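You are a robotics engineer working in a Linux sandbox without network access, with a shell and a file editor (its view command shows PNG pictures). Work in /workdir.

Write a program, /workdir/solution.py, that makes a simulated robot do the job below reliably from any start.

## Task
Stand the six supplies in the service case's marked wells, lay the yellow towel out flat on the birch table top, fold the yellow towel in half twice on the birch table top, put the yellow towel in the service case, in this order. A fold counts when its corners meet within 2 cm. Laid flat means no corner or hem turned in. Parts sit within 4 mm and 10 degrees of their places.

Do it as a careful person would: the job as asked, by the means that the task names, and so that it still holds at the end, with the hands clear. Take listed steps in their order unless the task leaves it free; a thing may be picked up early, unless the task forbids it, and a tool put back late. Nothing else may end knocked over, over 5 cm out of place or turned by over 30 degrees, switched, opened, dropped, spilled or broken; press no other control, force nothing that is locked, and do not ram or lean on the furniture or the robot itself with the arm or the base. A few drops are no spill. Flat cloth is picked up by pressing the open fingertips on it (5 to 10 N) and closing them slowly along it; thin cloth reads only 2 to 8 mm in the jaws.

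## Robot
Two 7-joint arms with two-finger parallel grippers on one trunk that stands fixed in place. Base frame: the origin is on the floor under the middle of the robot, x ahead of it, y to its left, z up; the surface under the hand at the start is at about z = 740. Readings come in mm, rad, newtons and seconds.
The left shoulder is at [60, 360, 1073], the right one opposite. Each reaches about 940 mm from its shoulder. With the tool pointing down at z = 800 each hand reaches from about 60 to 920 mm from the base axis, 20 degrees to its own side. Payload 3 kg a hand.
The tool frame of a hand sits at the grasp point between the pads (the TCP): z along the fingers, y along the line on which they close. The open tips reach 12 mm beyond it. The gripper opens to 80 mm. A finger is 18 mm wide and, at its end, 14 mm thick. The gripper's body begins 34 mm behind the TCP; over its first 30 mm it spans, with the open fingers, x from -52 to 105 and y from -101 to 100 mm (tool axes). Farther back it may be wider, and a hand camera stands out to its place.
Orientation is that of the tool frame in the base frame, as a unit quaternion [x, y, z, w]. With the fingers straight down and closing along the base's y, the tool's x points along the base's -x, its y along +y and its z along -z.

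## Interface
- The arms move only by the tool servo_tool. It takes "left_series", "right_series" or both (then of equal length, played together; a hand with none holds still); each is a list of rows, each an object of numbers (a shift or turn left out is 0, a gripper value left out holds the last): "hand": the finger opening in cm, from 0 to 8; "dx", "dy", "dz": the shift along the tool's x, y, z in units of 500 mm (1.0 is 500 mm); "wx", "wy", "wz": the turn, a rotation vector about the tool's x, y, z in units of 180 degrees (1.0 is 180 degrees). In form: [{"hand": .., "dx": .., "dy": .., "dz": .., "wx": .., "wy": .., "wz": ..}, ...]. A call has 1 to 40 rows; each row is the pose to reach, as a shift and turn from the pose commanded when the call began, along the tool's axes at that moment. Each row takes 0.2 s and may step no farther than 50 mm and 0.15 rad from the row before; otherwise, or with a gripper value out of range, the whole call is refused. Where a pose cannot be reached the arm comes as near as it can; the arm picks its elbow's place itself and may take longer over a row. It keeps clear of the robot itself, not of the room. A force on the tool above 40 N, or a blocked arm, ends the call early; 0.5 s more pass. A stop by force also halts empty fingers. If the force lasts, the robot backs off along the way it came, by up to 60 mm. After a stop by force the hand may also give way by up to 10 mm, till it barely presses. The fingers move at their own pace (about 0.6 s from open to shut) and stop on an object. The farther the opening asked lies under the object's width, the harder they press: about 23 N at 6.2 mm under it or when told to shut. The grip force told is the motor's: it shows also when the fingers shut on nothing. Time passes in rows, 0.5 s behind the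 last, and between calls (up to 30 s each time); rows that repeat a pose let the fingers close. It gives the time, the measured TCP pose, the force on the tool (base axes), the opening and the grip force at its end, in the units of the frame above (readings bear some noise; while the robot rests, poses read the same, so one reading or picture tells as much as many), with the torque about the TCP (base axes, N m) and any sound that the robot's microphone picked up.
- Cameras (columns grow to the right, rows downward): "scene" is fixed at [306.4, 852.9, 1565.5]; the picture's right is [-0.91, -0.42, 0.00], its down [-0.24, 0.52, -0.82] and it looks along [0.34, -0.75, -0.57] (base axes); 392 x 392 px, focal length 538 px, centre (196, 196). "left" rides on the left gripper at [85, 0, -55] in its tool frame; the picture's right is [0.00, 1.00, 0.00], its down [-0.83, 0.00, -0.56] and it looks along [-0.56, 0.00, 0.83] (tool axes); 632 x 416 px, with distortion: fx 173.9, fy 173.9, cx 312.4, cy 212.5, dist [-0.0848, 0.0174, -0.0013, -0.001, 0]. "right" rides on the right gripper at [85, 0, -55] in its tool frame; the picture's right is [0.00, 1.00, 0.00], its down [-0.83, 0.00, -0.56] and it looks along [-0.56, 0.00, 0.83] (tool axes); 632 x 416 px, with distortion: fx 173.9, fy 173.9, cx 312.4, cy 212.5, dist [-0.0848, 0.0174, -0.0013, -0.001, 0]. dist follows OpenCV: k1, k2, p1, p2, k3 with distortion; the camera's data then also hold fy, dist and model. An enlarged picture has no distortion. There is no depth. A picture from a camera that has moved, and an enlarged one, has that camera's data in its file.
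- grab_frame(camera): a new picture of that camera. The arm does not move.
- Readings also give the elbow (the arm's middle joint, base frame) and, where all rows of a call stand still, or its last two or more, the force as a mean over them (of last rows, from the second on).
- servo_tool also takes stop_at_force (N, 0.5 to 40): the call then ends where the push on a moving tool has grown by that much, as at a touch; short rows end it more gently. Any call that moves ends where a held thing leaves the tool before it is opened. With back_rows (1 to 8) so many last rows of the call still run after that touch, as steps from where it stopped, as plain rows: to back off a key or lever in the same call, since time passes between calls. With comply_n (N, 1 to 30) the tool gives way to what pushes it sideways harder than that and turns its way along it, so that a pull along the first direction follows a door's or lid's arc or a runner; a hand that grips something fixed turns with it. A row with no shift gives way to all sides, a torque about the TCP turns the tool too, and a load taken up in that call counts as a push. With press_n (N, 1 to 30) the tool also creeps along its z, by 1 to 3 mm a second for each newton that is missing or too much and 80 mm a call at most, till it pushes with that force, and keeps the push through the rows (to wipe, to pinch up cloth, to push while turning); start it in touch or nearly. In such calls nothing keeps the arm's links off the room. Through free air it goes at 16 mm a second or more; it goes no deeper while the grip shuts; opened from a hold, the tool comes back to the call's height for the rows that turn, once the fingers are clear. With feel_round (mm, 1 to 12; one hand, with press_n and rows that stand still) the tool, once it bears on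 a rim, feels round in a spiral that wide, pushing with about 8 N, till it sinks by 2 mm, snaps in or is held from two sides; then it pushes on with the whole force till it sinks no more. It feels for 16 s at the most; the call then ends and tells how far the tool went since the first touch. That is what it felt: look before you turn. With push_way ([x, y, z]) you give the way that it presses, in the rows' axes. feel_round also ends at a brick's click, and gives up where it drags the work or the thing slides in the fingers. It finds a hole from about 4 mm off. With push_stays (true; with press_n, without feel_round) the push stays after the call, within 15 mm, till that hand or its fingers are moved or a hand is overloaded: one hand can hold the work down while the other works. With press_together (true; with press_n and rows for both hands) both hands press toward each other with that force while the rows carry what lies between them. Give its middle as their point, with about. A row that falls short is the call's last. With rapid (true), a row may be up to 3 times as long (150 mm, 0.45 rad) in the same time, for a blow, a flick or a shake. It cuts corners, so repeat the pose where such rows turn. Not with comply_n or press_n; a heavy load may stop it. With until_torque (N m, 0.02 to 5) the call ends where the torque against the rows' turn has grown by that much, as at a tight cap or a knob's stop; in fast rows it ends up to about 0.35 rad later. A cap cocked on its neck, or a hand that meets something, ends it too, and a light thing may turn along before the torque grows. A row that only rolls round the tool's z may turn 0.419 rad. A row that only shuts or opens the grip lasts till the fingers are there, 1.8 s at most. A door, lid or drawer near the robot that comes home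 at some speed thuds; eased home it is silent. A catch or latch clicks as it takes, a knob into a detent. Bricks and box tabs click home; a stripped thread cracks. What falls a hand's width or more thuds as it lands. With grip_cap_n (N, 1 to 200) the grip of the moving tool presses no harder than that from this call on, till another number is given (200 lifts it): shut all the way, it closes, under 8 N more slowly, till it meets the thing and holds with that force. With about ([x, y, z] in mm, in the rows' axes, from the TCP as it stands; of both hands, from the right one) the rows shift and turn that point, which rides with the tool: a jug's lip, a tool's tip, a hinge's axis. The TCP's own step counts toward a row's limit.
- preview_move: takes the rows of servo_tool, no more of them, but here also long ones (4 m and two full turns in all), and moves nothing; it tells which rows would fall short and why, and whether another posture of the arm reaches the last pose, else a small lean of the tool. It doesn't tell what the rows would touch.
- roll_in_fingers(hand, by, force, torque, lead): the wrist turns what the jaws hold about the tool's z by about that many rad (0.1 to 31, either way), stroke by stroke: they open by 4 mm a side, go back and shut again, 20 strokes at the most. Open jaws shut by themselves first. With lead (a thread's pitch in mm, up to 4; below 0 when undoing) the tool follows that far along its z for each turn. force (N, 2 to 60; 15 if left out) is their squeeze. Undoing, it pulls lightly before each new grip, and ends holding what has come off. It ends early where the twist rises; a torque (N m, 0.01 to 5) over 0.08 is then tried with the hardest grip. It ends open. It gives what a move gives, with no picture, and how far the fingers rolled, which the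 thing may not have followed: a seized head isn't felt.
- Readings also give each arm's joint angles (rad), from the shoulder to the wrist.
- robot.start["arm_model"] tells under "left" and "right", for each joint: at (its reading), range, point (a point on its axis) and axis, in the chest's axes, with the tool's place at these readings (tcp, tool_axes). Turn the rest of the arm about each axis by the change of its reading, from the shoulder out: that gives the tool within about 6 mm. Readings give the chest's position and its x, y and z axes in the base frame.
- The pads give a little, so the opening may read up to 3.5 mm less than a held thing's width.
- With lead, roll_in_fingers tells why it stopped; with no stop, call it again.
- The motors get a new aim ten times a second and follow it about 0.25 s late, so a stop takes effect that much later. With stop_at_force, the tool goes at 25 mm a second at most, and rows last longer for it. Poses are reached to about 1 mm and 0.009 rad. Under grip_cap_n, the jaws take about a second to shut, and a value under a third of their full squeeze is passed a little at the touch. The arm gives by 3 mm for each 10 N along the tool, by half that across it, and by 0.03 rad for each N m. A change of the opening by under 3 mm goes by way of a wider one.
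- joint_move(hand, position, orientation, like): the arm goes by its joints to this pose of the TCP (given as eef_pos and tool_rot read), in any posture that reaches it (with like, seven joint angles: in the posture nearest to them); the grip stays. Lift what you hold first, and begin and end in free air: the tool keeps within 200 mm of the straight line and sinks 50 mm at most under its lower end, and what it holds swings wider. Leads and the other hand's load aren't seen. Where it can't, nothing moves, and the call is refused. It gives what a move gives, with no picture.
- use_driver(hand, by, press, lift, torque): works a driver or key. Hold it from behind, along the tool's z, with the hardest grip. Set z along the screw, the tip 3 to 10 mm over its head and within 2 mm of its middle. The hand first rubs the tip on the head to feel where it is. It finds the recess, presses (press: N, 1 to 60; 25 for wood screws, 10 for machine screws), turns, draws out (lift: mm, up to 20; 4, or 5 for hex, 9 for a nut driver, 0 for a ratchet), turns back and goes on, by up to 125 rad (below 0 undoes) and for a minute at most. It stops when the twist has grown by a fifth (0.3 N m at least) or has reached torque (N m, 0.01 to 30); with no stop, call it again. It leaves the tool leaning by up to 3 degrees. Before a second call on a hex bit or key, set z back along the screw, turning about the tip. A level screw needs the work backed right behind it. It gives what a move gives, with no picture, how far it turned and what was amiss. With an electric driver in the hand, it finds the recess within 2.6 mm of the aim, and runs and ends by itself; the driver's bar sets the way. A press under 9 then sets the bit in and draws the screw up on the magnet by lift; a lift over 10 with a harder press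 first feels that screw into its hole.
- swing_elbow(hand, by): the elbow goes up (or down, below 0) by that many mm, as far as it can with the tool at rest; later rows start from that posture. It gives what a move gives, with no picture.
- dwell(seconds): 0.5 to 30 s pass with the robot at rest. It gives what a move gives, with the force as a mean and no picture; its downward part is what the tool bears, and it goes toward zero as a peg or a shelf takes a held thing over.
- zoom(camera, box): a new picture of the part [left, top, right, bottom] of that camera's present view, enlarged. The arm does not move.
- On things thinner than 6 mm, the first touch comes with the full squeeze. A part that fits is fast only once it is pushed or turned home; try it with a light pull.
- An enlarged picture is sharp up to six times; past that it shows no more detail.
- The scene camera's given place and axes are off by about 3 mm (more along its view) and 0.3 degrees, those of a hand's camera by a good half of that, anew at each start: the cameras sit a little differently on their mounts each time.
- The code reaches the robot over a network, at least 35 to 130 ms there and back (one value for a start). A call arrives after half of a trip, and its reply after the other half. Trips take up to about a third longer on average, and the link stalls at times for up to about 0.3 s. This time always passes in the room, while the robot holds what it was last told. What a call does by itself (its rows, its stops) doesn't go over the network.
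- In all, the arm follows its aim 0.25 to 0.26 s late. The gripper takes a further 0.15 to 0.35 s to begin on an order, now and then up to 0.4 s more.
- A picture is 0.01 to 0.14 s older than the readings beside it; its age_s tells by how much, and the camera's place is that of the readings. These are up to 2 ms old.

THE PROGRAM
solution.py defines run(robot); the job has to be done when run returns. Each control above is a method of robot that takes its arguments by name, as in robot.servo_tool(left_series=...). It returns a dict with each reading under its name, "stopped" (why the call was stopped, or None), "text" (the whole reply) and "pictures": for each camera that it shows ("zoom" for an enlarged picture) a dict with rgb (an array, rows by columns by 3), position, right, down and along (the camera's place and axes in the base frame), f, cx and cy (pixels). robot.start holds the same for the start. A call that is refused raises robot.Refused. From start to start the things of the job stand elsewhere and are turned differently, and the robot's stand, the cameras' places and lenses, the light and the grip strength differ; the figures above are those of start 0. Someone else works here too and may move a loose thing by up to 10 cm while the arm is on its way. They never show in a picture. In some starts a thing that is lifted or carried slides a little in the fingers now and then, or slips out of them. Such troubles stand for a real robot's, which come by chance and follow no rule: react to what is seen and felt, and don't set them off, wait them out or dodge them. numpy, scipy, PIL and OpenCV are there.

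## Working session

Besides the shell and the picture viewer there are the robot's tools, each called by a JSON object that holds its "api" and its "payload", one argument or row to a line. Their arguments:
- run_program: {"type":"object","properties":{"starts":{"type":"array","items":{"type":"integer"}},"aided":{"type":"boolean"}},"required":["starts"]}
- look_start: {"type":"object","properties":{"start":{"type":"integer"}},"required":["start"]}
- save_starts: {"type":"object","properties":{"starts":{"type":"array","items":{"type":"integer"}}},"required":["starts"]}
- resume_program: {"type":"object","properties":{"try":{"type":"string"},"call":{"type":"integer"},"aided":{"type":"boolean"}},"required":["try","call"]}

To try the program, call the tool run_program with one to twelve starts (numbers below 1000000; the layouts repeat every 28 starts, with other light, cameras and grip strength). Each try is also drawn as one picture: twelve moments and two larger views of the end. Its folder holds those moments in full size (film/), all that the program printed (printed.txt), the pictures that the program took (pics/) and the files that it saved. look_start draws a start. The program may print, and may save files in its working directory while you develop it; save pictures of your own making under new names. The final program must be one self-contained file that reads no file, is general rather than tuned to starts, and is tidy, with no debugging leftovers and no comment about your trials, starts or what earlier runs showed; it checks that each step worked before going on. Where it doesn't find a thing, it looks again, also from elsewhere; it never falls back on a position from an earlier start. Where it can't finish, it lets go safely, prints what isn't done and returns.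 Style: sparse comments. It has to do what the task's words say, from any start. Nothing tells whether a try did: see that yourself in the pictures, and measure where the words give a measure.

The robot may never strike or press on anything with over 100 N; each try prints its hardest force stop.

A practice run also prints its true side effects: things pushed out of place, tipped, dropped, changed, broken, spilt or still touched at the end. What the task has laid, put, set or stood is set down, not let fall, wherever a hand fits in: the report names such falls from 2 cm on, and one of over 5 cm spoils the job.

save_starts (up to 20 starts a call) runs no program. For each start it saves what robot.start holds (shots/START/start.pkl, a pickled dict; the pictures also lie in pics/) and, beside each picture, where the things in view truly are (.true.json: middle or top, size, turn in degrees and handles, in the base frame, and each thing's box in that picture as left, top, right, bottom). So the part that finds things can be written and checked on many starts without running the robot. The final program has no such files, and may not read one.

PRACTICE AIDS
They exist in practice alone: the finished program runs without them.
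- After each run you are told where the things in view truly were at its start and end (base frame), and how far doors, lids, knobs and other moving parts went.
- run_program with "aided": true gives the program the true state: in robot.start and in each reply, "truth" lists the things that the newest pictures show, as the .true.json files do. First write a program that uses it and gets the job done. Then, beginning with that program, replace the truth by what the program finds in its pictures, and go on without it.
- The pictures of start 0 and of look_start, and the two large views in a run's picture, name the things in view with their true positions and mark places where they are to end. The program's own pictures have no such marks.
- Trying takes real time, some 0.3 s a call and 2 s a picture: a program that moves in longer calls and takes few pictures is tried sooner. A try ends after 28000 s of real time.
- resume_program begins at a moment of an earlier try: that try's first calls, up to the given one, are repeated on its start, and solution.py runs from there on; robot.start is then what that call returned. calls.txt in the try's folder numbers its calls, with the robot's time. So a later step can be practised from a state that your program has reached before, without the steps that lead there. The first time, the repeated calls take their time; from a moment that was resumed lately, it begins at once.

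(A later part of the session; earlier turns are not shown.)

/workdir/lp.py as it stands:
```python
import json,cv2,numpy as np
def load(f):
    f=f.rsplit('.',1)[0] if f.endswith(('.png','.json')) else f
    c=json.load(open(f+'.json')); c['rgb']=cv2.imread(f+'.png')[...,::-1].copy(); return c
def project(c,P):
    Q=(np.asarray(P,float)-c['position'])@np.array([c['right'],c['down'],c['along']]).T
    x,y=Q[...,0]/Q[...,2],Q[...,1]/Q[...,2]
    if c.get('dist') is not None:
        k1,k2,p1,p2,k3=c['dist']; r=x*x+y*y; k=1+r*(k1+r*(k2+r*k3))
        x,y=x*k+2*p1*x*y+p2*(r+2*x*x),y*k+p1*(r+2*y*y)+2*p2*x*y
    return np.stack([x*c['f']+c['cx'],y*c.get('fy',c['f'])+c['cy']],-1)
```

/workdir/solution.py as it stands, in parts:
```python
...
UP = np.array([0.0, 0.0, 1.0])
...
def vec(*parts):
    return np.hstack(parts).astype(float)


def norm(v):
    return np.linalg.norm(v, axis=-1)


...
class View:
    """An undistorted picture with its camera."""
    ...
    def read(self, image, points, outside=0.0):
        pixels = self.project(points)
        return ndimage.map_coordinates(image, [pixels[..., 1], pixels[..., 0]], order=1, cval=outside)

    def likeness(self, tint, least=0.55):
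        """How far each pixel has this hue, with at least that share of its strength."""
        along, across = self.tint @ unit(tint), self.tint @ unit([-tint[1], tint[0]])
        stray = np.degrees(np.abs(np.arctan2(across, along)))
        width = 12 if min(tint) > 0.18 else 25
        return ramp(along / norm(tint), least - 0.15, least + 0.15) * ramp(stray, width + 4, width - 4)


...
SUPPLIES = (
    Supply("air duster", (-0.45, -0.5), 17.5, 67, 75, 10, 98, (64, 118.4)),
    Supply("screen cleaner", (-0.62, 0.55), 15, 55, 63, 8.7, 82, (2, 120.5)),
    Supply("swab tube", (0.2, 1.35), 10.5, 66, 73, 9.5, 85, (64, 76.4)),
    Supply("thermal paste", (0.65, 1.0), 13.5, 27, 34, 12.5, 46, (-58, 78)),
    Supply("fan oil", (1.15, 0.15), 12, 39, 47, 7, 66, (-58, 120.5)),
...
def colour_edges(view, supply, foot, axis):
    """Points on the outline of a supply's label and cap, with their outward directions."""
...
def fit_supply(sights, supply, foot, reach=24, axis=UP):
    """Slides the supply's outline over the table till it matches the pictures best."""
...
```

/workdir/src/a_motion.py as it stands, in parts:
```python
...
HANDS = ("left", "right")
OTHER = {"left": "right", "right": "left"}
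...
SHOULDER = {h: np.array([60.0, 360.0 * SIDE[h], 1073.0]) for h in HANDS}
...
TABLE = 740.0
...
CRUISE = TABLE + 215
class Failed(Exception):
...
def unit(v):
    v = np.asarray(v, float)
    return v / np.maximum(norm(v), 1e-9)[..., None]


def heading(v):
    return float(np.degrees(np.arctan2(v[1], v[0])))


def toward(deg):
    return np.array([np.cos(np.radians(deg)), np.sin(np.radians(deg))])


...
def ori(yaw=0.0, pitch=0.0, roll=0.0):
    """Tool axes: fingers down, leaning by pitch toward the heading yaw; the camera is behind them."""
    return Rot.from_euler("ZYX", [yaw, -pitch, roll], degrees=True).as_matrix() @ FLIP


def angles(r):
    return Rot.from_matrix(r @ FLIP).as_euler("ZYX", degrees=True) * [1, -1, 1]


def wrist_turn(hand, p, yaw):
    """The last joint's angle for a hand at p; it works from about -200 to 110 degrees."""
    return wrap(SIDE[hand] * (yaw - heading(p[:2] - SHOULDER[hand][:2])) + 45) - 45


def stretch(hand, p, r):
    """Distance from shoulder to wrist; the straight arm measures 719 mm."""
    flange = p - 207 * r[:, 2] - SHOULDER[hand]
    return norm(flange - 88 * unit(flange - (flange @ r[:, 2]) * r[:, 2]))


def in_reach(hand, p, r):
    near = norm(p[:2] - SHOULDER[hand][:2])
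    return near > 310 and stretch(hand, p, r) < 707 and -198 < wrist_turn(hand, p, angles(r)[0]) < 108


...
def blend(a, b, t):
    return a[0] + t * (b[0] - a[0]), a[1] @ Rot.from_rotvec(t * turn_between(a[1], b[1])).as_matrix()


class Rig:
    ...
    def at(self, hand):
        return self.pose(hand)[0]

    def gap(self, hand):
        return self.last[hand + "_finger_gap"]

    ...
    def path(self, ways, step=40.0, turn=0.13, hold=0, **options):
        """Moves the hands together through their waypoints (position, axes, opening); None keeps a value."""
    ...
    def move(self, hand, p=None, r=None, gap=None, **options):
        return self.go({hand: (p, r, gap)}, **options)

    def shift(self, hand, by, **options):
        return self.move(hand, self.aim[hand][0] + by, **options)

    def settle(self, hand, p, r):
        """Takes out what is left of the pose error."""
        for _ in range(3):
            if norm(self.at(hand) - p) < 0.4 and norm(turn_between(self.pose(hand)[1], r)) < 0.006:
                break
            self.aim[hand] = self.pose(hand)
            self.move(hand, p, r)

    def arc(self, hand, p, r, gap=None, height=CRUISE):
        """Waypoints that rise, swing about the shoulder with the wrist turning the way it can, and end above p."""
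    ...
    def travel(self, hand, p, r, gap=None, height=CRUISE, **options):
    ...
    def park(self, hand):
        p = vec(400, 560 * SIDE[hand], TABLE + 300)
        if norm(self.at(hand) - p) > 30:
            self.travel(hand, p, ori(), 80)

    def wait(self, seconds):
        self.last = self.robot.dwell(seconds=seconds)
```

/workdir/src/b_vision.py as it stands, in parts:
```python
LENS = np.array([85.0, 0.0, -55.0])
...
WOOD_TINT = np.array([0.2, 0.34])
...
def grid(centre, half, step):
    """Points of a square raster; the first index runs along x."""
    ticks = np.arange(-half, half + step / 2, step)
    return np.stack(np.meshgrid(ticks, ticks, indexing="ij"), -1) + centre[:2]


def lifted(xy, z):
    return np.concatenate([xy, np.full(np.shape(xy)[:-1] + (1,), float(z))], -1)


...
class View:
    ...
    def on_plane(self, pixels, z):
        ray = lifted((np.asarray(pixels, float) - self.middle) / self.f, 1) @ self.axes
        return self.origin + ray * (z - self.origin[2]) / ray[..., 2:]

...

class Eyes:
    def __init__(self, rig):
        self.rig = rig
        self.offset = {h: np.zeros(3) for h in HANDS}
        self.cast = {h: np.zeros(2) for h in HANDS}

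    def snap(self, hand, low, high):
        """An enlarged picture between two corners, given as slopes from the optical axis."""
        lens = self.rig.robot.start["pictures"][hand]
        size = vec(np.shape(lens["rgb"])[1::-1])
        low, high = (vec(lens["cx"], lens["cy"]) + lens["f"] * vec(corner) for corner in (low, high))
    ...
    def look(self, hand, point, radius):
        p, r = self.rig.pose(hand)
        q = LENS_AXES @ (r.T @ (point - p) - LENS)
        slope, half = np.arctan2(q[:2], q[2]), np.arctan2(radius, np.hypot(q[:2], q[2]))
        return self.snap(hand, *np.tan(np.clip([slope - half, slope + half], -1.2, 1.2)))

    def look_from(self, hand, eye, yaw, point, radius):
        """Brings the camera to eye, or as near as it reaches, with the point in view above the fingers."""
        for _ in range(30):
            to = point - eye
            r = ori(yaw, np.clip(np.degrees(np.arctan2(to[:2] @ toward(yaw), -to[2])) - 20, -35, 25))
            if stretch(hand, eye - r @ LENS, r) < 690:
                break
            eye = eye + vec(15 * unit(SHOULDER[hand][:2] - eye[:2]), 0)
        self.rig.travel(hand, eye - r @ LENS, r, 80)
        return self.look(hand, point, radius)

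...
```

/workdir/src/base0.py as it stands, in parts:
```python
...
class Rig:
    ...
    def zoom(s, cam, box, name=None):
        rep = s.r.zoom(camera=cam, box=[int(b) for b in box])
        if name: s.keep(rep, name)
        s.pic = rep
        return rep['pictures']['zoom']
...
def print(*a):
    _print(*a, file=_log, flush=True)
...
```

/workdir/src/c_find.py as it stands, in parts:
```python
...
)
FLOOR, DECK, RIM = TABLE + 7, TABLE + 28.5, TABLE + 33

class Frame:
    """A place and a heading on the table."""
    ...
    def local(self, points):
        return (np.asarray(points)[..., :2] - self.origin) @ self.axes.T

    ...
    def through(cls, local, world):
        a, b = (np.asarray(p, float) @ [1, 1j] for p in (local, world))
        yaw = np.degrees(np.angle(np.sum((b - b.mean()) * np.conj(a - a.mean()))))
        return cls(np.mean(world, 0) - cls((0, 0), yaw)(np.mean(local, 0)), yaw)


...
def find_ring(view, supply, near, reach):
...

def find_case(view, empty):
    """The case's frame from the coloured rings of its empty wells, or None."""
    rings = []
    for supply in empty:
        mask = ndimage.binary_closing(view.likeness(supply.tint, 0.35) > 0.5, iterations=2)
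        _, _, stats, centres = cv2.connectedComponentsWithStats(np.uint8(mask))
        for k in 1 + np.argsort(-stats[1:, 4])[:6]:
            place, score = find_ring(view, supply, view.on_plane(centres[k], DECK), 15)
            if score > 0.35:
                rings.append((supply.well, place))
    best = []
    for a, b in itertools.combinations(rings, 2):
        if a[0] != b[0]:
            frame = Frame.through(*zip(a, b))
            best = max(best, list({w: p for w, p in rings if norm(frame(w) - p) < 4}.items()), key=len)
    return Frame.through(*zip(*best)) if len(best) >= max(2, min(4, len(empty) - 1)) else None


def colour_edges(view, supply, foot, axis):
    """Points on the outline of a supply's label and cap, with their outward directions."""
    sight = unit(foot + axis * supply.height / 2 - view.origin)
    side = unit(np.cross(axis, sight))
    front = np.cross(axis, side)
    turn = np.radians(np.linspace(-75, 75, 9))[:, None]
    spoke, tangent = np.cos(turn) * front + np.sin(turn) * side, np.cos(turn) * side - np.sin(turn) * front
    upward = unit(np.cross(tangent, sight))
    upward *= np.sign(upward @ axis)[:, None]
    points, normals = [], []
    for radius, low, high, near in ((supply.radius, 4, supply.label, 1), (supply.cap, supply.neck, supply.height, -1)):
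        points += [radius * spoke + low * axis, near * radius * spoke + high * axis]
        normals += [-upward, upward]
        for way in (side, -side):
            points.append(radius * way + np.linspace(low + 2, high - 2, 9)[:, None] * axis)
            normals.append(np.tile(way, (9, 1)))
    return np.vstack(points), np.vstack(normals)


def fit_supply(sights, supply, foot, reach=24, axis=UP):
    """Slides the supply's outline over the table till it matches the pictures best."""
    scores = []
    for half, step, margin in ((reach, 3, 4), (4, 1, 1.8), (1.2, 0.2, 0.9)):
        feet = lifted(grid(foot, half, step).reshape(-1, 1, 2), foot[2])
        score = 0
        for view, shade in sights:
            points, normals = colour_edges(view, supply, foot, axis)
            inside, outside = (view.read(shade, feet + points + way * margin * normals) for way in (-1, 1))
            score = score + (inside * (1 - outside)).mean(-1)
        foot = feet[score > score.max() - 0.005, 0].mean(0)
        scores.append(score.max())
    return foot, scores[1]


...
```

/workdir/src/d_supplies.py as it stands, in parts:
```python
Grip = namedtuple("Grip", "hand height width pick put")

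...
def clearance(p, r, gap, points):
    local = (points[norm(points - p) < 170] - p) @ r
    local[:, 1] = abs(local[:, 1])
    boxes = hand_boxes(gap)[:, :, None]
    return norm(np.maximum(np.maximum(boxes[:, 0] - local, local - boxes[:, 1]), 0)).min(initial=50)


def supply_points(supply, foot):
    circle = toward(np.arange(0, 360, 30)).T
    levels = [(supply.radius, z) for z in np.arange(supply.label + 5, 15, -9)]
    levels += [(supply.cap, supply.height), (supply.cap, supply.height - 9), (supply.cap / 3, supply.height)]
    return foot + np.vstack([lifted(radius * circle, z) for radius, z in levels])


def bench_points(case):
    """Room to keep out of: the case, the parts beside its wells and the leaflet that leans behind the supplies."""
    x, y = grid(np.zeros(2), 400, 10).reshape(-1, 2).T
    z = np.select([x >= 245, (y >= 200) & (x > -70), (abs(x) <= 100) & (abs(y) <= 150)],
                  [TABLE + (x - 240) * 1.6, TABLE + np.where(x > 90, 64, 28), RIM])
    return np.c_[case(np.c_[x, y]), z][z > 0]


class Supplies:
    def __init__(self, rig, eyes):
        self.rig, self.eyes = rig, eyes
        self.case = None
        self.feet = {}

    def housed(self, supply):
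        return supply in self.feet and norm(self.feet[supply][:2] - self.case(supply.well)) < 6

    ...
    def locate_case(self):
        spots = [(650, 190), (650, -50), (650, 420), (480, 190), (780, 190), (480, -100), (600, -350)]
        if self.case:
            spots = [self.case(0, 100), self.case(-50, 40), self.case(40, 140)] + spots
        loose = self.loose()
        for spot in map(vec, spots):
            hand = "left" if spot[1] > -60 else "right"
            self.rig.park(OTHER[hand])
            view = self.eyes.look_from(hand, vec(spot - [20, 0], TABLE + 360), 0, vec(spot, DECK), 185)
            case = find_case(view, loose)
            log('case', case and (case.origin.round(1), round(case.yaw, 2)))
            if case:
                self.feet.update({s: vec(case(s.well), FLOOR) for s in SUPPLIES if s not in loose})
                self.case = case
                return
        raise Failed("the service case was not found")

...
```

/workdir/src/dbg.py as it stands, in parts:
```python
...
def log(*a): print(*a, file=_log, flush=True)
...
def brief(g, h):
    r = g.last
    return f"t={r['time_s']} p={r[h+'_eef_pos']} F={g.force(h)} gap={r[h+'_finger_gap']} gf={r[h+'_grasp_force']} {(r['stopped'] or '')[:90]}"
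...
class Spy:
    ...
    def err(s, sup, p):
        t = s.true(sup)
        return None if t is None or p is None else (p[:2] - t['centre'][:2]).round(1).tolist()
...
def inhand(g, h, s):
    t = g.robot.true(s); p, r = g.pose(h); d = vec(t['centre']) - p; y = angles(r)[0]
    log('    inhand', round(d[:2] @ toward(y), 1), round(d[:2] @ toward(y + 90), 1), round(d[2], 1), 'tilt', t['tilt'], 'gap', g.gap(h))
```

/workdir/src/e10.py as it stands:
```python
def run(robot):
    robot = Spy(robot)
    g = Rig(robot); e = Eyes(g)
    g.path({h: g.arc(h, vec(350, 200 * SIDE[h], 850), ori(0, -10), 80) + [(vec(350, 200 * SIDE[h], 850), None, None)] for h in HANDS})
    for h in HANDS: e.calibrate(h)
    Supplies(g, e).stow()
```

```bash
cd /workdir; cut -c1-230 runs/040_start3/log.txt
```

```text
calib left [ 0.24  0.13 -1.16] [-0.04 -0.1 ]
calib right [-0.09  0.07  1.95] [-0.04 -0.08]
case (array([621.8, 190.1]), np.float64(0.37))
  see air duster 0.71 [3.0, 0.1]
  see screen cleaner 0.87 [3.4, -2.2]
  see swab tube 0.86 [1.7, 1.3]
  see thermal paste 0.64 [2.9, -1.9]
  see fan oil 0.35 [-12.8, 457.5]
  see solder tube 0.82 [3.5, -0.1]
  see fan oil 0.75 [1.7, -0.5]
air duster left 90.5 [-40.  -0.   0.] [-30.  -0.   0.] 
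  see air duster 0.69 [1.8, -0.9]
  see screen cleaner 0.29 [-17.0, 64.9]
  see swab tube 0.8 [-0.0, 0.3]
  see thermal paste 0.61 [1.3, -2.7]
  see fan oil 0.64 [1.8, -2.6]
  see solder tube 0.83 [1.7, -1.5]
 hover 0.82 [1.1, -0.7]
 shut t=29.0 p=[809.9, 239.1, 831.2] F=[ 0.1  -0.06 -0.06] gap=20.4 gf=35.3  20
    inhand -1.3 0.1 -42.2 tilt 0 gap 20.4
    inhand -0.6 0.3 -42.4 tilt 0 gap 20.4
    inhand -1.0 -0.1 -41.8 tilt 0 gap 20.4
 ring 0.98 [ 0.6 -0.4] [0.6 0.1]
    inhand -0.5 -0.1 -42.1 tilt 1 gap 20.4
   [32] stopped in row 8 (left hand): the force on the tool changed by as much as was asked; the commanded pose now lies on the row's line, as far along as the tool got
 down 20.4 t=39.8 p=[685.9, 309.9, 857.9] F=[0.3 0.1 0.2] gap=20.4 gf=35.1 stopped in row 8 (left hand): the force on the tool changed by as much as was asked; the c
    inhand -0.5 1.0 -41.9 tilt 1 gap 20.4
   [33] the left tool went since the first touch: [-0.1, -0.7, -19.8] | stopped in row 4 (left hand): it sank and bears again, or is held from two sides; the commanded pose is now the measured one
 feel 0.7 t=44.6 p=[686.5, 308.5, 838.2] F=[-0.15  0.32  4.65] gap=20.3 gf=34.9 stopped in row 4 (left hand): it sank and bears again, or is held from two sides; the comm
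    inhand -0.7 0.2 -42.2 tilt 0 gap 20.3
 end {'name': 'air duster can', 'centre': [686.0, 309.0, 796.0], 'size': [35.0, 35.0, 98.0], 'yaw': -145.0, 'tilt': 0, 'foot_top_z': [747.0, 845.0]} [-0.4, -0.5]
screen cleaner left 78.5 [-30.  24.   0.] [-40.  24.   0.] 
  see screen cleaner 0.82 [0.6, -0.2]
  see swab tube 0.11 [89.5, -199.5]
  see thermal paste 0.0 None
  see fan oil 0.7 [0.8, -0.9]
  see solder tube 0.09 [77.2, -52.7]
 hover 0.9 [1.0, -0.3]
 shut t=62.2 p=[821.3, 1.8, 819.2] F=[ 0.05 -0.08 -0.06] gap=16.8 gf=35.4  17.4
    inhand -1.2 -0.5 -38.2 tilt 0 gap 16.8
    inhand -1.2 0.1 -38.0 tilt 0 gap 16.8
    inhand -1.3 0.0 -38.4 tilt 0 gap 16.8
 ring 0.98 [ 0.  -0.6] [-0.  -0.5]
    inhand -0.8 0.4 -38.1 tilt 0 gap 16.8
   [58] stopped in row 18 (left hand): the force on the tool changed by as much as was asked; the commanded pose now lies on the row's line, as far along as the tool got
 down 0.6 t=77.4 p=[622.7, 309.8, 826.1] F=[-0.1 -0.4  0.6] gap=16.8 gf=35.4 stopped in row 18 (left hand): the force on the tool changed by as much as was asked; the 
    inhand -1.3 0.5 -38.1 tilt 0 gap 16.8
 end {'name': 'screen cleaner bottle', 'centre': [622.0, 311.0, 788.0], 'size': [30.0, 30.0, 82.0], 'yaw': 160.0, 'tilt': 0, 'foot_top_z': [747.0, 829.0]} [1.0, -1.0]
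swab tube left 73 [-30.  -0.   0.] [-70.  -0.   0.] 
  see swab tube 0.84 [0.8, -0.2]
  see thermal paste 0.74 [2.2, -3.2]
  see fan oil 0.35 [-2.0, 474.6]
  see solder tube 0.86 [2.2, -1.7]
 hover 0.89 [0.6, -0.1]
 shut t=93.2 p=[793.9, 318.5, 813.1] F=[ 0.04 -0.13 -0.1 ] gap=19.8 gf=34.9  21.0
    inhand -0.5 -0.9 -30.1 tilt 1 gap 19.8
    inhand -0.9 -0.4 -30.9 tilt 0 gap 19.8
    inhand -1.2 0.0 -30.5 tilt 0 gap 19.8
 ring 0.99 [ 0.  -0.2] [0.3 0.3]
    inhand -1.5 -0.1 -30.2 tilt 0 gap 19.8
   [82] stopped in row 9 (left hand): the force on the tool changed by as much as was asked; the commanded pose now lies on the row's line, as far along as the tool got
 down 19.3 t=104.3 p=[685.4, 266.4, 839.3] F=[ 0.1 -1.5  0.8] gap=19.8 gf=35.0 stopped in row 9 (left hand): the force on the tool changed by as much as was asked; the c
    inhand -0.7 -0.2 -30.3 tilt 0 gap 19.8
   [83] the left tool went since the first touch: [-5.7, 1.4, -2.2]
 feel -2.5 t=122.7 p=[680.0, 267.7, 817.5] F=[-0.13 -0.24  7.24] gap=19.8 gf=34.3 
    inhand 0.7 -0.2 -27.5 tilt 3 gap 19.8
 end {'name': 'foam swab tube', 'centre': [681.0, 266.0, 789.0], 'size': [21.0, 21.0, 85.0], 'yaw': -59.0, 'tilt': 0, 'foot_top_z': [747.0, 832.0]} [4.3, 0.7]
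thermal paste left 42 [-50.  -0.   0.] [-20.  -0.   0.] 
  see thermal paste 0.54 [1.9, -1.2]
  see fan oil 0.82 [1.9, -1.9]
  see solder tube 0.75 [1.7, 1.1]
 hover 0.75 [1.1, -1.0]
 shut t=138.0 p=[779.0, 111.7, 781.9] F=[-0.2  -0.14 -0.01] gap=23.8 gf=34.8  27.0
    inhand -1.6 0.1 -18.9 tilt 0 gap 23.8
    inhand -1.2 0.5 -18.9 tilt 0 gap 23.7
    inhand -1.2 0.3 -18.8 tilt 0 gap 23.7
 ring 0.98 [-3.9 -0.9] [ 0.4 -1.2]
    inhand -1.5 -0.2 -18.6 tilt 0 gap 23.7
   [106] stopped in row 17 (left hand): the force on the tool changed by as much as was asked; the commanded pose now lies on the row's line, as far along as the tool got
 down 3.6 t=151.9 p=[560.5, 267.2, 792.6] F=[-0.5  0.7 -0.3] gap=23.6 gf=35.1 stopped in row 17 (left hand): the force on the tool changed by as much as was asked; the 
    inhand -0.7 0.6 -22.6 tilt 0 gap 23.6
 end {'name': 'thermal paste jar', 'centre': [559.0, 268.0, 770.0], 'size': [27.0, 27.0, 46.0], 'yaw': -66.0, 'tilt': 0, 'foot_top_z': [747.0, 793.0]} [0.4, -1.2]
fan oil left 62.5 [-60.   8.   0.] [-60.   8.   0.] 
  see fan oil 0.68 [1.3, -0.5]
  see solder tube 0.0 None
 hover 0.86 [1.8, -0.5]
 shut t=168.3 p=[740.2, -26.4, 802.8] F=[-0.03  0.01  0.31] gap=13.1 gf=34.5  14
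    inhand -0.4 0.0 -29.8 tilt 0 gap 13.1
    inhand -0.5 0.1 -29.8 tilt 0 gap 13.1
    inhand -0.8 -0.6 -29.4 tilt 0 gap 13.1
 ring 0.98 [-3.9 -0.9] [ 0.1 -1.2]
    inhand -0.5 -0.4 -29.6 tilt 0 gap 13.1
   [130] stopped in row 18 (left hand): the force on the tool changed by as much as was asked; the commanded pose now lies on the row's line, as far along as the tool got
 down 0.4 t=184.1 p=[559.8, 308.9, 809.9] F=[-0.8  0.3  0.2] gap=13.1 gf=34.6 stopped in row 18 (left hand): the force on the tool changed by as much as was asked; the 
    inhand -0.5 -0.6 -29.9 tilt 0 gap 13.1
 end {'name': 'fan oil bottle', 'centre': [559.0, 309.0, 780.0], 'size': [24.0, 24.0, 66.0], 'yaw': 1.0, 'tilt': 0, 'foot_top_z': [747.0, 813.0]} [0.1, 0.3]
solder tube left 60 [-60.  -8.   0.] [-110.   -8.    0.] 
  see solder tube 0.76 [2.0, -0.6]
 hover 0.86 [1.6, -0.1]
 shut t=200.8 p=[787.6, 181.1, 800.2] F=[0.   0.29 0.  ] gap=17.0 gf=35.6  18
    inhand -1.1 -0.1 -24.2 tilt 0 gap 17.0
    inhand -1.5 -0.2 -24.2 tilt 0 gap 17.0
   [147] heard: thud | stopped in row 12 (left hand): the held thing left the tool; the commanded pose is now the measured one
    inhand 23.1 19.7 -201.2 tilt 90 gap 0.0
 ring 0.99 [-3.6 -0.8] [ 0.7 -0.7]
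    inhand 38.4 37.2 -85.4 tilt 90 gap 0.0
 down -0.9 t=214.7 p=[620.3, 265.5, 806.1] F=[-0.1  0.2 -0.1] gap=0.0 gf=25.5 
    inhand 38.5 36.0 -50.1 tilt 90 gap 0.0
 end {'name': 'solder coil tube', 'centre': [641.0, 217.0, 756.0], 'size': [18.0, 18.0, 72.0], 'yaw': 89.0, 'tilt': 90, 'foot_top_z': [745.0, 767.0]} [-21.3, 48.8]
```

```bash
cd /workdir && grep -v "see\|\[[0-9]*\] stopped\| end " runs/040_start4/log.txt | cut -c1-100 | awk '{printf "%s%s", ($1=="inhand"?" |":"\n"), ($1=="inhand"? $2" "$3" "$4" t"$6 : $0)}'; cat > t1.py <<'E'
import glob,json,re,numpy as np
from lp import load
from solution import *
T={3:[(809,240),(820,2),(793,318),(778,113),(739,-26),(786,182)],4:[(796,-143),(811,134),(826,222),(760,75),(777,15),(784,-43)]}
R={s.name:[] for s in SUPPLIES}
st=3
for f in sorted(glob.glob(f'runs/040_start{st}/pics/*zoom.png'))[3:]:
    c=load(f); v=View(c,np.array([0.24,0.13,-1.16]),np.array([-.04,-.1]))
    for s,p in zip(SUPPLIES,T[st]):
        foot=vec(p,740); sh=v.likeness(s.tint)
        if norm(v.origin-foot)>330 or fit_supply([(v,sh)],s,foot,3)[1]<.6: continue
        P,N=colour_edges(v,s,foot,UP); d=np.arange(-3,3.01,.2)
        m=v.read(sh,P[:,None]+d[:,None]*N[:,None]); R[s.name].append(np.median((m.sum(1)*.2-3.1).reshape(8,9),1))
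for n in R: print('\n',n,len(R[n]),np.median(R[n],0).round(1),end='')
E
python3 t1.py
```

```text
calib left [0.43 1.54 0.32] [-0.02 -0.04]
calib right [-1.45  0.34  1.69] [0.07 0.  ]
case (array([620.7,  90.5]), np.float64(0.2))
air duster right 90.5 [50. 24.  0.] [40. 24. -0.] 
 hover 0.74 [1.5, 0.7]
 shut t=32.3 p=[797.1, -142.3, 829.9] F=[ 0.    0.14 -0.02] gap=20.4 gf=22.0  20 |-1.2 0.4 -40.9 t0 |-1.0 -0.2 -40.7 t0 |-1.5 -0.2 -40.7 t0
 ring 0.98 [ 0.9 -0.6] [0.2 0.2] |-0.9 0.1 -40.9 t0
 down -0.7 t=46.1 p=[684.8, 208.5, 836.8] F=[ 0.7 -0.9  2.8] gap=20.4 gf=22.0  |-0.9 0.1 -40.8 t0
screen cleaner left 78.5 [-50.   8.  -0.] [-40.   8.  -0.] 
 hover 0.87 [0.1, -0.1]
 shut t=66.7 p=[811.1, 134.2, 818.3] F=[-0.09  0.19 -0.14] gap=17.2 gf=22.3  17.4 |0.1 -0.2 -37.3 t0 |0.1 0.2 -37.0 t0 |0.7 0.3 -37.0 t0
 ring 0.98 [-0.4  0. ] [-1.1  0.5] |0.2 0.7 -38.0 t1
 down 0.0 t=80.1 p=[621.6, 211.1, 825.5] F=[-0.1  0.1  0.2] gap=17.2 gf=21.6 stopped in row 18 (left |0.4 0.2 -37.5 t0
swab tube left 73 [-40.  -0.   0.] [-70.  -0.   0.] 
 hover 0.89 [0.4, 0.0]
 shut t=95.7 p=[827.4, 222.4, 812.9] F=[-0.01  0.22  0.11] gap=20.0 gf=22.0  21.0 |-0.7 0.2 -29.9 t1 |-0.8 -0.3 -29.6 t1 |-1.1 -0.7 -29.1 t1
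 ring 0.97 [ 0.4 -0.2] [-0.2  0.6] |-0.8 0.1 -29.2 t1
 down -0.8 t=109.0 p=[684.4, 166.9, 819.2] F=[ 0.8 -1.3  0.2] gap=20.0 gf=22.1 stopped in row 18 (le |-0.2 -0.3 -29.2 t1
thermal paste left 42 [-30.  -0.   0.] [-20.  -0.   0.] 
 hover 0.75 [0.1, 0.3]
 shut t=123.7 p=[760.0, 75.1, 781.8] F=[-0.09  0.11  0.01] gap=23.7 gf=21.5  27.0 |0.1 -0.1 -18.8 t0 |-1.1 0.2 -19.3 t0 |-0.9 -0.1 -19.4 t0
 ring 0.98 [-0.2 -0.2] [-0.8  0.1] |-0.2 -0.3 -19.2 t0
 down 0.1 t=137.9 p=[563.5, 168.1, 789.1] F=[ 0.7  0.2 -0.9] gap=23.7 gf=22.4 stopped in row 18 (lef |-0.4 -0.3 -19.1 t1
fan oil left 62.5 [-40.   8.  -0.] [-50.   8.  -0.] 
 hover 0.88 [0.2, 0.2]
 shut t=153.8 p=[777.4, 15.0, 802.7] F=[ 0.13  0.01 -0.21] gap=13.5 gf=22.0  14 |-0.3 -0.3 -29.7 t1 |0.3 -0.1 -29.4 t1 |-0.4 -0.3 -29.9 t1
 ring 0.98 [0.2 0.2] [-0.5  0.5] |-0.1 -0.4 -29.9 t1
 down 0.1 t=168.9 p=[562.5, 211.5, 809.6] F=[-0.4  0.   0.5] gap=13.5 gf=22.2 stopped in row 18 (lef |0.1 -0.7 -29.6 t1
solder tube right 60 [50.  8.  0.] [70.  8.  0.] 
 hover 0.89 [0.3, 0.4]
 shut t=190.4 p=[784.4, -42.2, 800.9] F=[-0.15  0.13  0.  ] gap=17.0 gf=21.9  18 |-0.9 -0.2 -24.9 t0 |-1.0 -0.1 -24.6 t0 |-0.6 -0.2 -25.5 t0
 ring 0.98 [ 0.7 -0.9] [ 0.1 -0.4] |-1.0 0.4 -24.4 t1
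 down 0.9 t=204.1 p=[623.9, 166.4, 807.9] F=[-0.5  0.   0.2] gap=17.0 gf=22.2 stopped in row 18 (rig |-1.6 0.4 -24.9 t1
 air duster 3 [-3.1 -3.1 -3.1 -3.1 -3.1 -3.1 -3.1 -3.1]
 screen cleaner 3 [-3.1 -3.1 -3.1 -3.1 -3.1 -3.1 -3.1 -3.1]
 swab tube 6 [-3.1 -3.1 -3.1 -3.1 -3.1 -3.1 -3.1 -3.1]
 thermal paste 5 [-3.1 -3.1 -3.1 -3.1 -3.1 -3.1 -3.1 -3.1]
 fan oil 5 [-3.1 -3.1 -3.1 -3.1 -3.1 -3.1 -3.1 -3.1]
 solder tube 9 [-3.1 -3.1 -3.1 -3.1 -3.1 -3.1 -3.1 -3.1]
```

```bash
cd /workdir && sed -i 's/v.read(sh,P\[:,None\]/v.read(sh,foot+P[:,None]/' t1.py && python3 t1.py && sed -i 's/^st=3/st=4/; s/\[0.24,0.13,-1.16\]/[.43,1.54,.32]/; s/\[-.04,-.1\]/[-.02,-.04]/' t1.py && python3 t1.py
```

```text
 air duster 3 [-2.1  0.2 -0.8 -2.1 -1.   0.3  0.2 -0.3]
 screen cleaner 3 [-1.2  0.3  0.1 -0.9 -0.5  0.1  0.2 -0.7]
 swab tube 6 [-1.1 -0.5  0.4 -0.9 -1.6 -0.5  0.5 -0.7]
 thermal paste 5 [-2.  -1.  -2.1 -1.2 -2.3 -0.4  0.4 -1.3]
 fan oil 5 [-1.6 -1.  -2.2 -2.5 -1.4 -0.   0.1 -1.3]
 solder tube 9 [-1.7 -0.6 -0.4 -2.  -1.8  0.6  0.6 -1.5]
 air duster 0 nan
 screen cleaner 4 [-0.4 -0.1 -0.4 -1.2 -0.4  0.   0.5 -0.3]
 swab tube 6 [-1.  -0.3  0.9 -1.2 -1.2  0.1  1.3 -0.8]
 thermal paste 7 [-0.7 -1.2 -2.1 -2.4 -1.  -0.8  0.2  0. ]
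 fan oil 9 [-1.   0.2 -0.2 -1.6 -0.7  0.4  0.  -0.4]
 solder tube 9 [-3.  -0.2  0.4 -2.4 -2.6  0.7  1.3 -2.4]
numpy/_core/fromnumeric.py:3860: RuntimeWarning: Mean of empty slice.
  return _methods._mean(a, axis=axis, dtype=dtype,
numpy/_core/_methods.py:144: RuntimeWarning: invalid value encountered in scalar divide
  ret = ret.dtype.type(ret / rcount)
```

```bash
cd /workdir && python3 - <<'E'
s=open('src/b_vision.py').read()
s=s.replace('''

class Eyes:''','''
    def bare(self):
        """Pixels that show the bare birch."""
        red = self.rgb[..., 0]
        wood = (norm(self.tint - WOOD_TINT) < 0.18) | ((red > 248) & (abs(self.tint[..., 1] - 0.3) < 0.18))
        return np.float32(wood & (red > 0.4 * np.percentile(red, 85)))


def blobs(mask, count, least=25):
    """The pixels (column, row) of the largest patches."""
    _, labels, stats, _ = cv2.connectedComponentsWithStats(np.uint8(mask))
    largest = 1 + np.argsort(-stats[1:, 4])[:count]
    return [np.argwhere(labels == k)[:, ::-1] for k in largest if stats[k, 4] >= least]


class Eyes:''',1)
s=s.replace('''        self.rig.travel(hand, eye - r @ LENS''','''        self.rig.park(OTHER[hand])
        self.rig.travel(hand, eye - r @ LENS''')
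open('src/b_vision.py','w').write(s)
s=open('src/c_find.py').read()
a=s.index('def find_case'); b=s.index('def colour_edges')
s=s[:a]+s[b:]
s=s.replace('''    for radius, low, high, near in ((supply.radius, 4, supply.label, 1), (supply.cap, supply.neck, supply.height, -1)):
''','''    for radius, low, high, near in ((supply.radius, 5, supply.label, 1),
                                    (supply.cap, supply.neck + 1, supply.height, np.sign(sight @ axis))):
''')
s=s[:s.index('def fit_supply')]+'''def outline_score(sights, supply, foot, axis, margin, shifts=0):
    score = 0
    for view, shade in sights:
        points, normals = colour_edges(view, supply, foot, axis)
        inside, outside = (view.read(shade, foot + shifts + points + way * margin * normals) for way in (-1, 1))
        score = score + (inside * (1 - outside)).mean(-1) / len(sights)
    return score


def slide_supply(sights, supply, foot, axis, reach):
    """Slides the supply's outline sideways till it matches the pictures best."""
    for half, step, margin in ((reach, 3, 4), (4, 1, 1.8), (1.2, 0.2, 0.9)):
        shifts = lifted(grid(np.zeros(2), half, step).reshape(-1, 1, 2), 0)
        score = outline_score(sights, supply, foot, axis, margin, shifts)
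        foot = foot + shifts[score > score.max() - 0.005, 0].mean(0)
    return Sighting(outline_score(sights, supply, foot, axis, 1.8), foot, axis)


def turn_supply(sights, supply, middle, yaw, rise):
    """Fits place and direction in space, which takes two views."""
    def pose(v):
        axis = vec(toward(v[3]) * np.cos(np.radians(v[4])), np.sin(np.radians(v[4])))
        return v[:3] - axis * supply.height / 2, axis

    best = vec(middle, yaw, rise)
    for margin in (5, 3, 1.8):
        simplex = np.vstack([best, best + 1.6 * margin * np.eye(5)])
        best = optimize.minimize(lambda v: -outline_score(sights, supply, *pose(v), margin), best, method="Nelder-Mead",
                                 options={"initial_simplex": simplex, "maxfev": 110}).x
    return Sighting(outline_score(sights, supply, *pose(best), 1.8), *pose(best))


def best_of(sightings):
    return max(sightings, key=lambda s: s.score, default=Sighting(0.0, None, None))


def find_standing(views, supply, z=TABLE):
    sights = [(view, view.likeness(supply.tint)) for view in views]
    return best_of(slide_supply(sights, supply, vec(view.on_plane(pixels.mean(0), z + share * supply.height)[:2], z), UP, 24)
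                   for view, shade in sights for pixels in blobs(shade > 0.5, 5) for share in (0.4, 0.9))


def find_fallen(views, supply):
    sights = [(view, view.likeness(supply.tint)) for view in views]
    guesses = []
    for view, shade in sights:
        for pixels in blobs(shade > 0.5, 5):
            for z, (yaw, rise), along in itertools.product(
                    TABLE + supply.radius + np.arange(0, 70, 12), [(y, 0) for y in range(0, 360, 20)] + [(0, 90)],
                    (0.12, -0.38)):
                axis = UP if rise else vec(toward(yaw), 0)
                middle = view.on_plane(pixels.mean(0), z) + along * supply.height * axis
                score = outline_score(sights, supply, middle - axis * supply.height / 2, axis, 5)
                guesses.append((score, middle, yaw, rise))
    guesses.sort(key=lambda guess: -guess[0])
    fits = [turn_supply(sights, supply, *guess[1:]) for guess in guesses[:6]]
    return best_of(fit for fit in fits if TABLE - 6 < fit.foot[2] < TABLE + 90)


def find_case(view, housed):
    """The case's frame, from its empty wells' rings and the supplies in the others, and the wells that bear it out."""
    marks = []
    for supply in SUPPLIES:
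        if supply in housed:
            seen = find_standing([view], supply, FLOOR)
            found = [(seen.foot[:2], seen.score)] if seen.score else []
        else:
            mask = ndimage.binary_closing(view.likeness(supply.tint, 0.35) > 0.5, iterations=2)
            found = [find_ring(view, supply, view.on_plane(pixels.mean(0), DECK), 15) for pixels in blobs(mask, 6)]
        log('   mark', supply.name, supply in housed, [round(float(f[1]), 2) for f in found if f[1] > .2])
        marks += [(supply, place) for place, score in found if score > 0.3]
    best = {}
    for (a, p), (b, q) in itertools.combinations(marks, 2):
        if a != b:
            frame = Frame.through([a.well, b.well], [p, q])
            best = max(best, {s: place for s, place in marks if norm(frame(s.well) - place) < 5}, key=len)
    if len(best) < 4:
        return None, []
    return Frame.through([s.well for s in best], list(best.values())), list(best)


'''
s=s.replace('FLOOR, DECK, RIM =','Sighting = namedtuple("Sighting", "score foot axis")\nFLOOR, DECK, RIM =')
open('src/c_find.py','w').write(s)

s=open('src/d_supplies.py').read()
s=s.replace('Grip = namedtuple("Grip", "hand height width pick put")','Job = namedtuple("Job", "supply hand offset width pick put goal")')
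a=s.index('def supply_points'); b=s.index('def bench_points')
s=s[:a]+'''def supply_points(supply, foot, axis):
    circle = toward(np.arange(0, 360, 30)).T @ np.linalg.svd(axis[None])[2][1:]
    levels = [(supply.radius, z) for z in np.arange(supply.label + 5, 0, -9)]
    levels += [(supply.cap, supply.height), (supply.cap, supply.height - 9), (supply.cap / 3, supply.height)]
    return foot + np.vstack([radius * circle + z * axis for radius, z in levels])


'''+s[b:]
s=s[:s.index('class Supplies')]+'''def first_choice(options):
    return max(options, key=lambda option: option[0], default=(None, None))


def merit(hand, p, r, gap, points):
    """Rates a pose by the room around the hand and the ease of the arm; None if it will not do."""
    if not (in_reach(hand, p, r) and in_reach(hand, vec(p[:2], CRUISE), r)):
        return None
    room = clearance(p, r, gap, points)
    strain = 0.1 * max(stretch(hand, p, r) - 685, 0) + 0.004 * abs(wrist_turn(hand, p, angles(r)[0]) + 30)
    return 20 + min(room, 10) - strain - 0.035 * abs(angles(r)[1]) if room > 1.5 else None


class Supplies:
    def __init__(self, rig, eyes):
        self.rig, self.eyes = rig, eyes
        self.case = None
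        self.housed = set()
        self.seen = {}

    def loose(self):
        return [s for s in SUPPLIES if s not in self.housed]

    def locate_case(self):
        """Finds the case; a supply that no view shows in its well counts as loose again."""
        spots = [(650, 190), (650, -50), (650, 420), (480, 190), (780, 190), (480, -100), (600, -350)]
        looks = [(vec(spot) - [40, 0], vec(spot), 185) for spot in spots]
        if self.case:
            looks = [(self.case(x, y), self.case(0, 100), 130) for x, y in ((-130, 100), (-60, -30), (-90, 200))] + looks
        sure, sightings = set(), 0
        for eye, spot, radius in looks:
            hand = "left" if spot[1] > -60 else "right"
            view = self.eyes.look_from(hand, vec(eye, TABLE + 175 + radius), 0, vec(spot, DECK), radius)
            case, agreed = find_case(view, self.housed)
            log('case', case and (case.origin.round(1), round(case.yaw, 2)), len(agreed))
            if case:
                self.case, sure, sightings = case, sure | set(agreed), sightings + 1
                if self.housed <= sure or sightings == 3:
                    break
        if not sightings:
            raise Failed("the service case was not found")
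        self.housed &= sure

    def survey(self, first=()):
        """Looks for the loose supplies, place by place, each place from two sides."""
        places = [self.case(p) for p in ((160, 40), (130, -210), (10, -20), (160, 190), (-20, -300), (-200, 100),
                                         (-200, -150), (0, 250), (-200, 350), (-200, -400), (160, -90))]
        best = {s: best_of([]) for s in self.loose()}
        for spot in list(first) + places:
            hand = "left" if spot[1] > -30 else "right"
            views = [self.eyes.look_from(hand, vec(spot + [-90, y], TABLE + 290), 0, vec(spot, TABLE + 30), 150)
                     for y in (70, -70)]
            for supply in best:
                for find, handicap in ((find_standing, 0), (find_fallen, 0.1)):
                    if best[supply].score < 0.55:
                        seen = find(views, supply)
                        log('  see', supply.name, find.__name__, round(seen.score, 2), seen.score > .3 and (self.rig.robot.err(supply, seen.foot + seen.axis * supply.height / 2), seen.foot[2].round(), seen.axis.round(2)))
                        if seen.score > best[supply].score + handicap:
                            best[supply] = seen
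            if all(seen.score >= 0.55 for seen in best.values()):
                break
        self.seen = {s: seen for s, seen in best.items() if seen.score > 0.38}

    def obstacles(self, but):
        return np.vstack([bench_points(self.case)]
                         + [supply_points(s, vec(self.case(s.well), FLOOR), UP) for s in self.housed]
                         + [supply_points(s, seen.foot, seen.axis) for s, seen in self.seen.items() if s != but])

    def free_spot(self):
        """A bare patch of table that both hands reach."""
        middle = vec(400, 0)
        view = self.eyes.look_from("left", vec(middle, TABLE + 330), 0, vec(middle, TABLE), 230)
        places = grid(middle, 240, 4)
        bare = ndimage.median_filter(view.read(view.bare(), lifted(places, TABLE)) > 0.5, 3)
        worth = np.minimum(4 * ndimage.distance_transform_edt(bare), 135) - 0.15 * norm(places - middle)
        return places.reshape(-1, 2)[worth.argmax()]

    def plan_upright(self, supply, goal):
        """The hand, lean and headings with the most room around the supply and around its goal."""
        def best_axes(hand, p, lean, gap):
            rated = ((merit(hand, p, r, gap, points), r) for r in (ori(yaw, lean) for yaw in range(-180, 180, 10)))
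            return first_choice(option for option in rated if option[0])

        points, options = self.obstacles(supply), []
        slim = supply.cap < supply.radius - 2
        width = supply.cap + (supply.cap if slim else supply.radius)
        depths = (supply.height - supply.neck - 15.5,) if slim else (12, 4)
        for hand, depth, lean in itertools.product(HANDS, depths, (0, 8, -8, 16, -16, 24, -24, -34)):
            offset = (supply.height - depth) * UP
            here, pick = best_axes(hand, self.seen[supply].foot + offset, lean, width + 14)
            there, put = best_axes(hand, goal + offset, lean, width + 8) if here else (None, None)
            if there:
                options.append((here + there + 0.25 * depth, Job(supply, hand, offset, width, pick, put, goal)))
        return first_choice(options)[1]

    def plan_raise(self, supply):
        """Takes a lying supply at a slant, so that a quarter turn of the hand stands it up on the spot."""
        (_, foot, axis), points, options = self.seen[supply], self.obstacles(supply), []
        pick, put = ori(heading(axis), -48), ori(heading(axis), 42)
        along = max(0.55 * supply.height, 33)
        offset = along * axis + (max(supply.radius + 2, 17) + TABLE - foot[2] - along * axis[2]) * UP
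        goal = vec((foot + offset)[:2], TABLE)
        for hand in HANDS:
            rates = [merit(hand, p, r, 2 * supply.radius + 14, points) for p, r in ((foot + offset, pick), (goal + along * UP, put))]
            sideways = abs(np.sin(np.radians(wrist_turn(hand, goal, heading(axis)))))
            if all(rates) and sideways > 0.8 and self.case.local(goal)[0] < -200:
                options.append((sideways, Job(supply, hand, offset, 2 * supply.radius, pick, put, goal)))
        return first_choice(options)[1]

    def plan_lay(self, supply, spot):
        """Takes a fallen supply from above and lays it where there is room to raise it."""
        (_, foot, axis), points, options = self.seen[supply], self.obstacles(supply), []
        holds = [(z, supply.radius) for z in np.linspace(9, supply.label, 4)] + [(supply.height - 7, supply.cap)]
        for hand, (along, radius), flip, lean, roll, way in itertools.product(
                HANDS, holds, (0, 180), (0, 15, -15, -30), (0, 20, -20), (90, -90)):
            offset = along * axis + max(2, 16 - supply.radius + abs(roll) * 0.4) * UP
            pick = ori(heading(axis) + flip, lean, roll)
            bearing = heading(spot - SHOULDER[hand][:2]) + way
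            put = ori(bearing + flip, lean)
            rate = merit(hand, foot + offset, pick, 2 * radius + 8, points)
            if rate and in_reach(hand, vec(spot, TABLE), put):
                goal = vec(spot - along * toward(bearing), TABLE + supply.radius)
                rate -= 0.05 * abs(along - 0.45 * supply.height) + 0.15 * abs(roll)
                options.append((rate, Job(supply, hand, offset, 2 * radius, pick, put, goal)))
        return first_choice(options)[1]

    def next_job(self):
        loose = [s for s in self.loose() if s in self.seen]
        for supply in sorted(loose, key=lambda s: self.seen[s].axis[2] > 0.9):
            if self.seen[supply].axis[2] > 0.9:
                job = self.plan_upright(supply, vec(self.case(supply.well), FLOOR))
                if not job and self.case.local(self.seen[supply].foot)[0] > -150:
                    job = self.plan_upright(supply, vec(self.free_spot(), TABLE))
            else:
                job = self.plan_raise(supply) or self.plan_lay(supply, self.free_spot())
            if job:
                return job
        return None

    def pick(self, job):
        """Grips the supply; False if it or its neighbours are no longer where they were seen."""
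        rig, supply, hand = self.rig, job.supply, job.hand
        _, foot, axis = self.seen[supply]
        middle, opening = foot + 0.6 * supply.height * axis, job.width + 14
        rig.park(OTHER[hand])
        rig.travel(hand, vec((foot + job.offset)[:2], CRUISE), job.pick, 80, grip_cap_n=200)
        view = self.eyes.look(hand, middle, 125)
        for other in self.seen:
            seen = find_standing([view], other)
            if other != supply and seen.score > 0.6 and self.seen[other].axis[2] > 0.9:
                self.seen[other] = seen
        room = [clearance(foot + job.offset, job.pick, gap, self.obstacles(supply)) for gap in (opening, opening - 6)]
        opening -= 6 * (room[0] < 1.5)
        if max(room) < 0.5 or slide_supply([(view, view.likeness(supply.tint))], supply, foot, axis, 6).score < 0.25:
            return False
        over = job.offset + (supply.height * axis[2] - job.offset[2] + 17 if axis[2] > 0.9 else 35) * UP
        rig.move(hand, foot + over + 18 * UP, job.pick, opening, step=25)
        view = self.eyes.look(hand, middle, 60)
        score, foot, _ = slide_supply([(view, view.likeness(supply.tint))], supply, foot, axis, 9)
        log(' hover', round(score, 2), rig.robot.err(supply, foot + axis * supply.height / 2))
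        if score < 0.3:
            return False
        rig.settle(hand, foot + over, job.pick)
        if rig.move(hand, foot + job.offset, job.pick, step=4, stop_at_force=5):
            if norm(rig.at(hand) - foot - job.offset) > 5:
                return False
        else:
            rig.settle(hand, foot + job.offset, job.pick)
        rig.move(hand, gap=0)
        log(' shut', brief(rig, hand), job.width); inhand(rig, hand, supply)
        if abs(rig.gap(hand) - job.width + 1) > 4:
            rig.move(hand, gap=opening)
            return False
        return True

    def holding(self, job):
        return self.rig.gap(job.hand) > 8

    def carry(self, job, grip):
        """Takes the supply over its goal, no higher than the things on the way require."""
        rig, hand, points = self.rig, job.hand, self.obstacles(job.supply)
        start = rig.at(hand)[2] + 25
        upright = self.seen[job.supply].axis[2] > 0.9
        for z in np.arange(max(start, DECK + 28 + grip[2]) if upright else CRUISE - 30, CRUISE + 20, 8):
            way = rig.arc(hand, job.goal + grip, job.put, height=z)
            poses = [blend(a, b, t) for a, b in zip(way, way[1:]) for t in np.linspace(0, 1, 12)]
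            tall = points[points[:, 2] > z - grip[2] - 18, :2]
            if all(clearance(p, r, job.width, points) > 14 and norm(tall - p[:2]).min(initial=99) > job.supply.radius + 18
                   for p, r in poses):
                break
        rig.move(hand, way[0][0], step=12)
        return self.holding(job) and not rig.path({hand: way}, step=30) and self.holding(job)

    def let_go(self, job):
        self.rig.move(job.hand, gap=job.width + 8)
        self.rig.shift(job.hand, 50 * UP, step=12)

    def set_down(self, job, grip):
        rig, hand, supply = self.rig, job.hand, job.supply
        axis = job.put @ job.pick.T @ self.seen[supply].axis
        rig.move(hand, job.goal + grip + (18 - supply.height * min(axis[2], 0)) * UP, job.put, step=20)
        rig.move(hand, job.goal + grip - 6 * UP, job.put, step=2, stop_at_force=3)
        held = self.holding(job)
        self.let_go(job)
        self.seen[supply] = Sighting(1.0, job.goal, UP if axis[2] > 0.9 else vec(unit(axis[:2]), 0))
        return held

    def insert(self, job, grip):
        rig, hand, well = self.rig, job.hand, job.goal[:2]
        found, score = find_ring(self.eyes.look(hand, vec(well, DECK), 55), job.supply, well, 6)
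        log(' ring', round(score, 2), (found - well).round(1), (found - job.supply.well - rig.robot.all['service case']['centre'][:2]).round(1))
        if score < 0.35:
            rig.travel(hand, vec(well + 20 * toward(angles(job.put)[0]), CRUISE), job.put)
            found, score = find_ring(self.eyes.look(hand, vec(well, DECK), 55), job.supply, well, 9)
            if score < 0.35:
                return False
        rig.path({hand: [(vec(found, rig.at(hand)[2]), job.put, None), (vec(found, DECK + 18) + grip, None, None)]}, step=20)
        rig.settle(hand, vec(found, DECK + 18) + grip, job.put); inhand(rig, hand, job.supply)
        seat, down = vec(found, FLOOR) + grip, (-UP @ job.put).tolist()
        for left, options in ((0, None), (2, {"press_n": 5}), (14, {"press_n": 7, "feel_round": 4})):
            if self.holding(job) and rig.at(hand)[2] - seat[2] > left:
                if options:
                    rig.move(hand, hold=4, push_way=down, **options)
                else:
                    rig.move(hand, seat - 2 * UP, job.put, step=2.5, stop_at_force=4)
                log(' down', options, round(rig.at(hand)[2] - seat[2], 1), brief(rig, hand)[:90])
        if not self.holding(job) or rig.at(hand)[2] - seat[2] > 14:
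            return False
        self.let_go(job)
        self.case = Frame(self.case.origin + found - well, self.case.yaw)
        self.housed.add(job.supply)
        del self.seen[job.supply]
        return True

    def do(self, job):
        grip = job.put @ job.pick.T @ job.offset
        if not self.pick(job):
            return False
        if self.carry(job, grip) and (self.insert if job.goal[2] == FLOOR else self.set_down)(job, grip):
            return True
        if self.holding(job) and self.rig.gap(job.hand) < job.width + 3:
            back = job._replace(put=job.pick, goal=self.seen[job.supply].foot)
            self.rig.travel(job.hand, vec((back.goal + job.offset)[:2], CRUISE), job.pick)
            self.set_down(back, job.offset)
        else:
            self.housed.add(job.supply)
            self.rig.wait(3)
        return False

    def stow(self):
        self.locate_case()
        self.survey()
        for _ in range(24):
            job = self.next_job()
            if job: log(job.supply.name, job.hand, job.offset.round(), angles(job.pick).round(), angles(job.put).round(), job.goal.round())
            if job and self.do(job):
                continue
            here = [self.rig.at(job.hand)[:2]] if job else []
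            waiting = self.loose()
            self.locate_case()
            if not self.loose() or not job and self.loose() == waiting:
                break
            self.survey(here)
        if self.loose():
            raise Failed("not in their wells: " + ", ".join(s.name for s in self.loose()))


'''
open('src/d_supplies.py','w').write(s)
E
cat src/a_motion.py src/b_vision.py src/c_find.py src/d_supplies.py src/dbg.py src/e10.py > solution.py; python3 -c "import solution"
cat > sl.sh <<'E'
# compact supplies log
for d in "$@"; do echo; echo "== $d"; grep -v "mark\|see .* False\|calib\|changed by as much as was asked;" $d/log.txt | cut -c1-${W:-130} | awk '{k=($1=="inhand"||$1=="hover"||$1=="ring"||$1=="shut"||$1=="down"); printf "%s%s", (k?" |":"\n"), ($1=="inhand"? $2" "$3" "$4" t"$6 : $1=="shut"? "": $1=="down"? "dn "$2$3$4$5$6 : $0)}'; done
E
```

```text
(no output)
```

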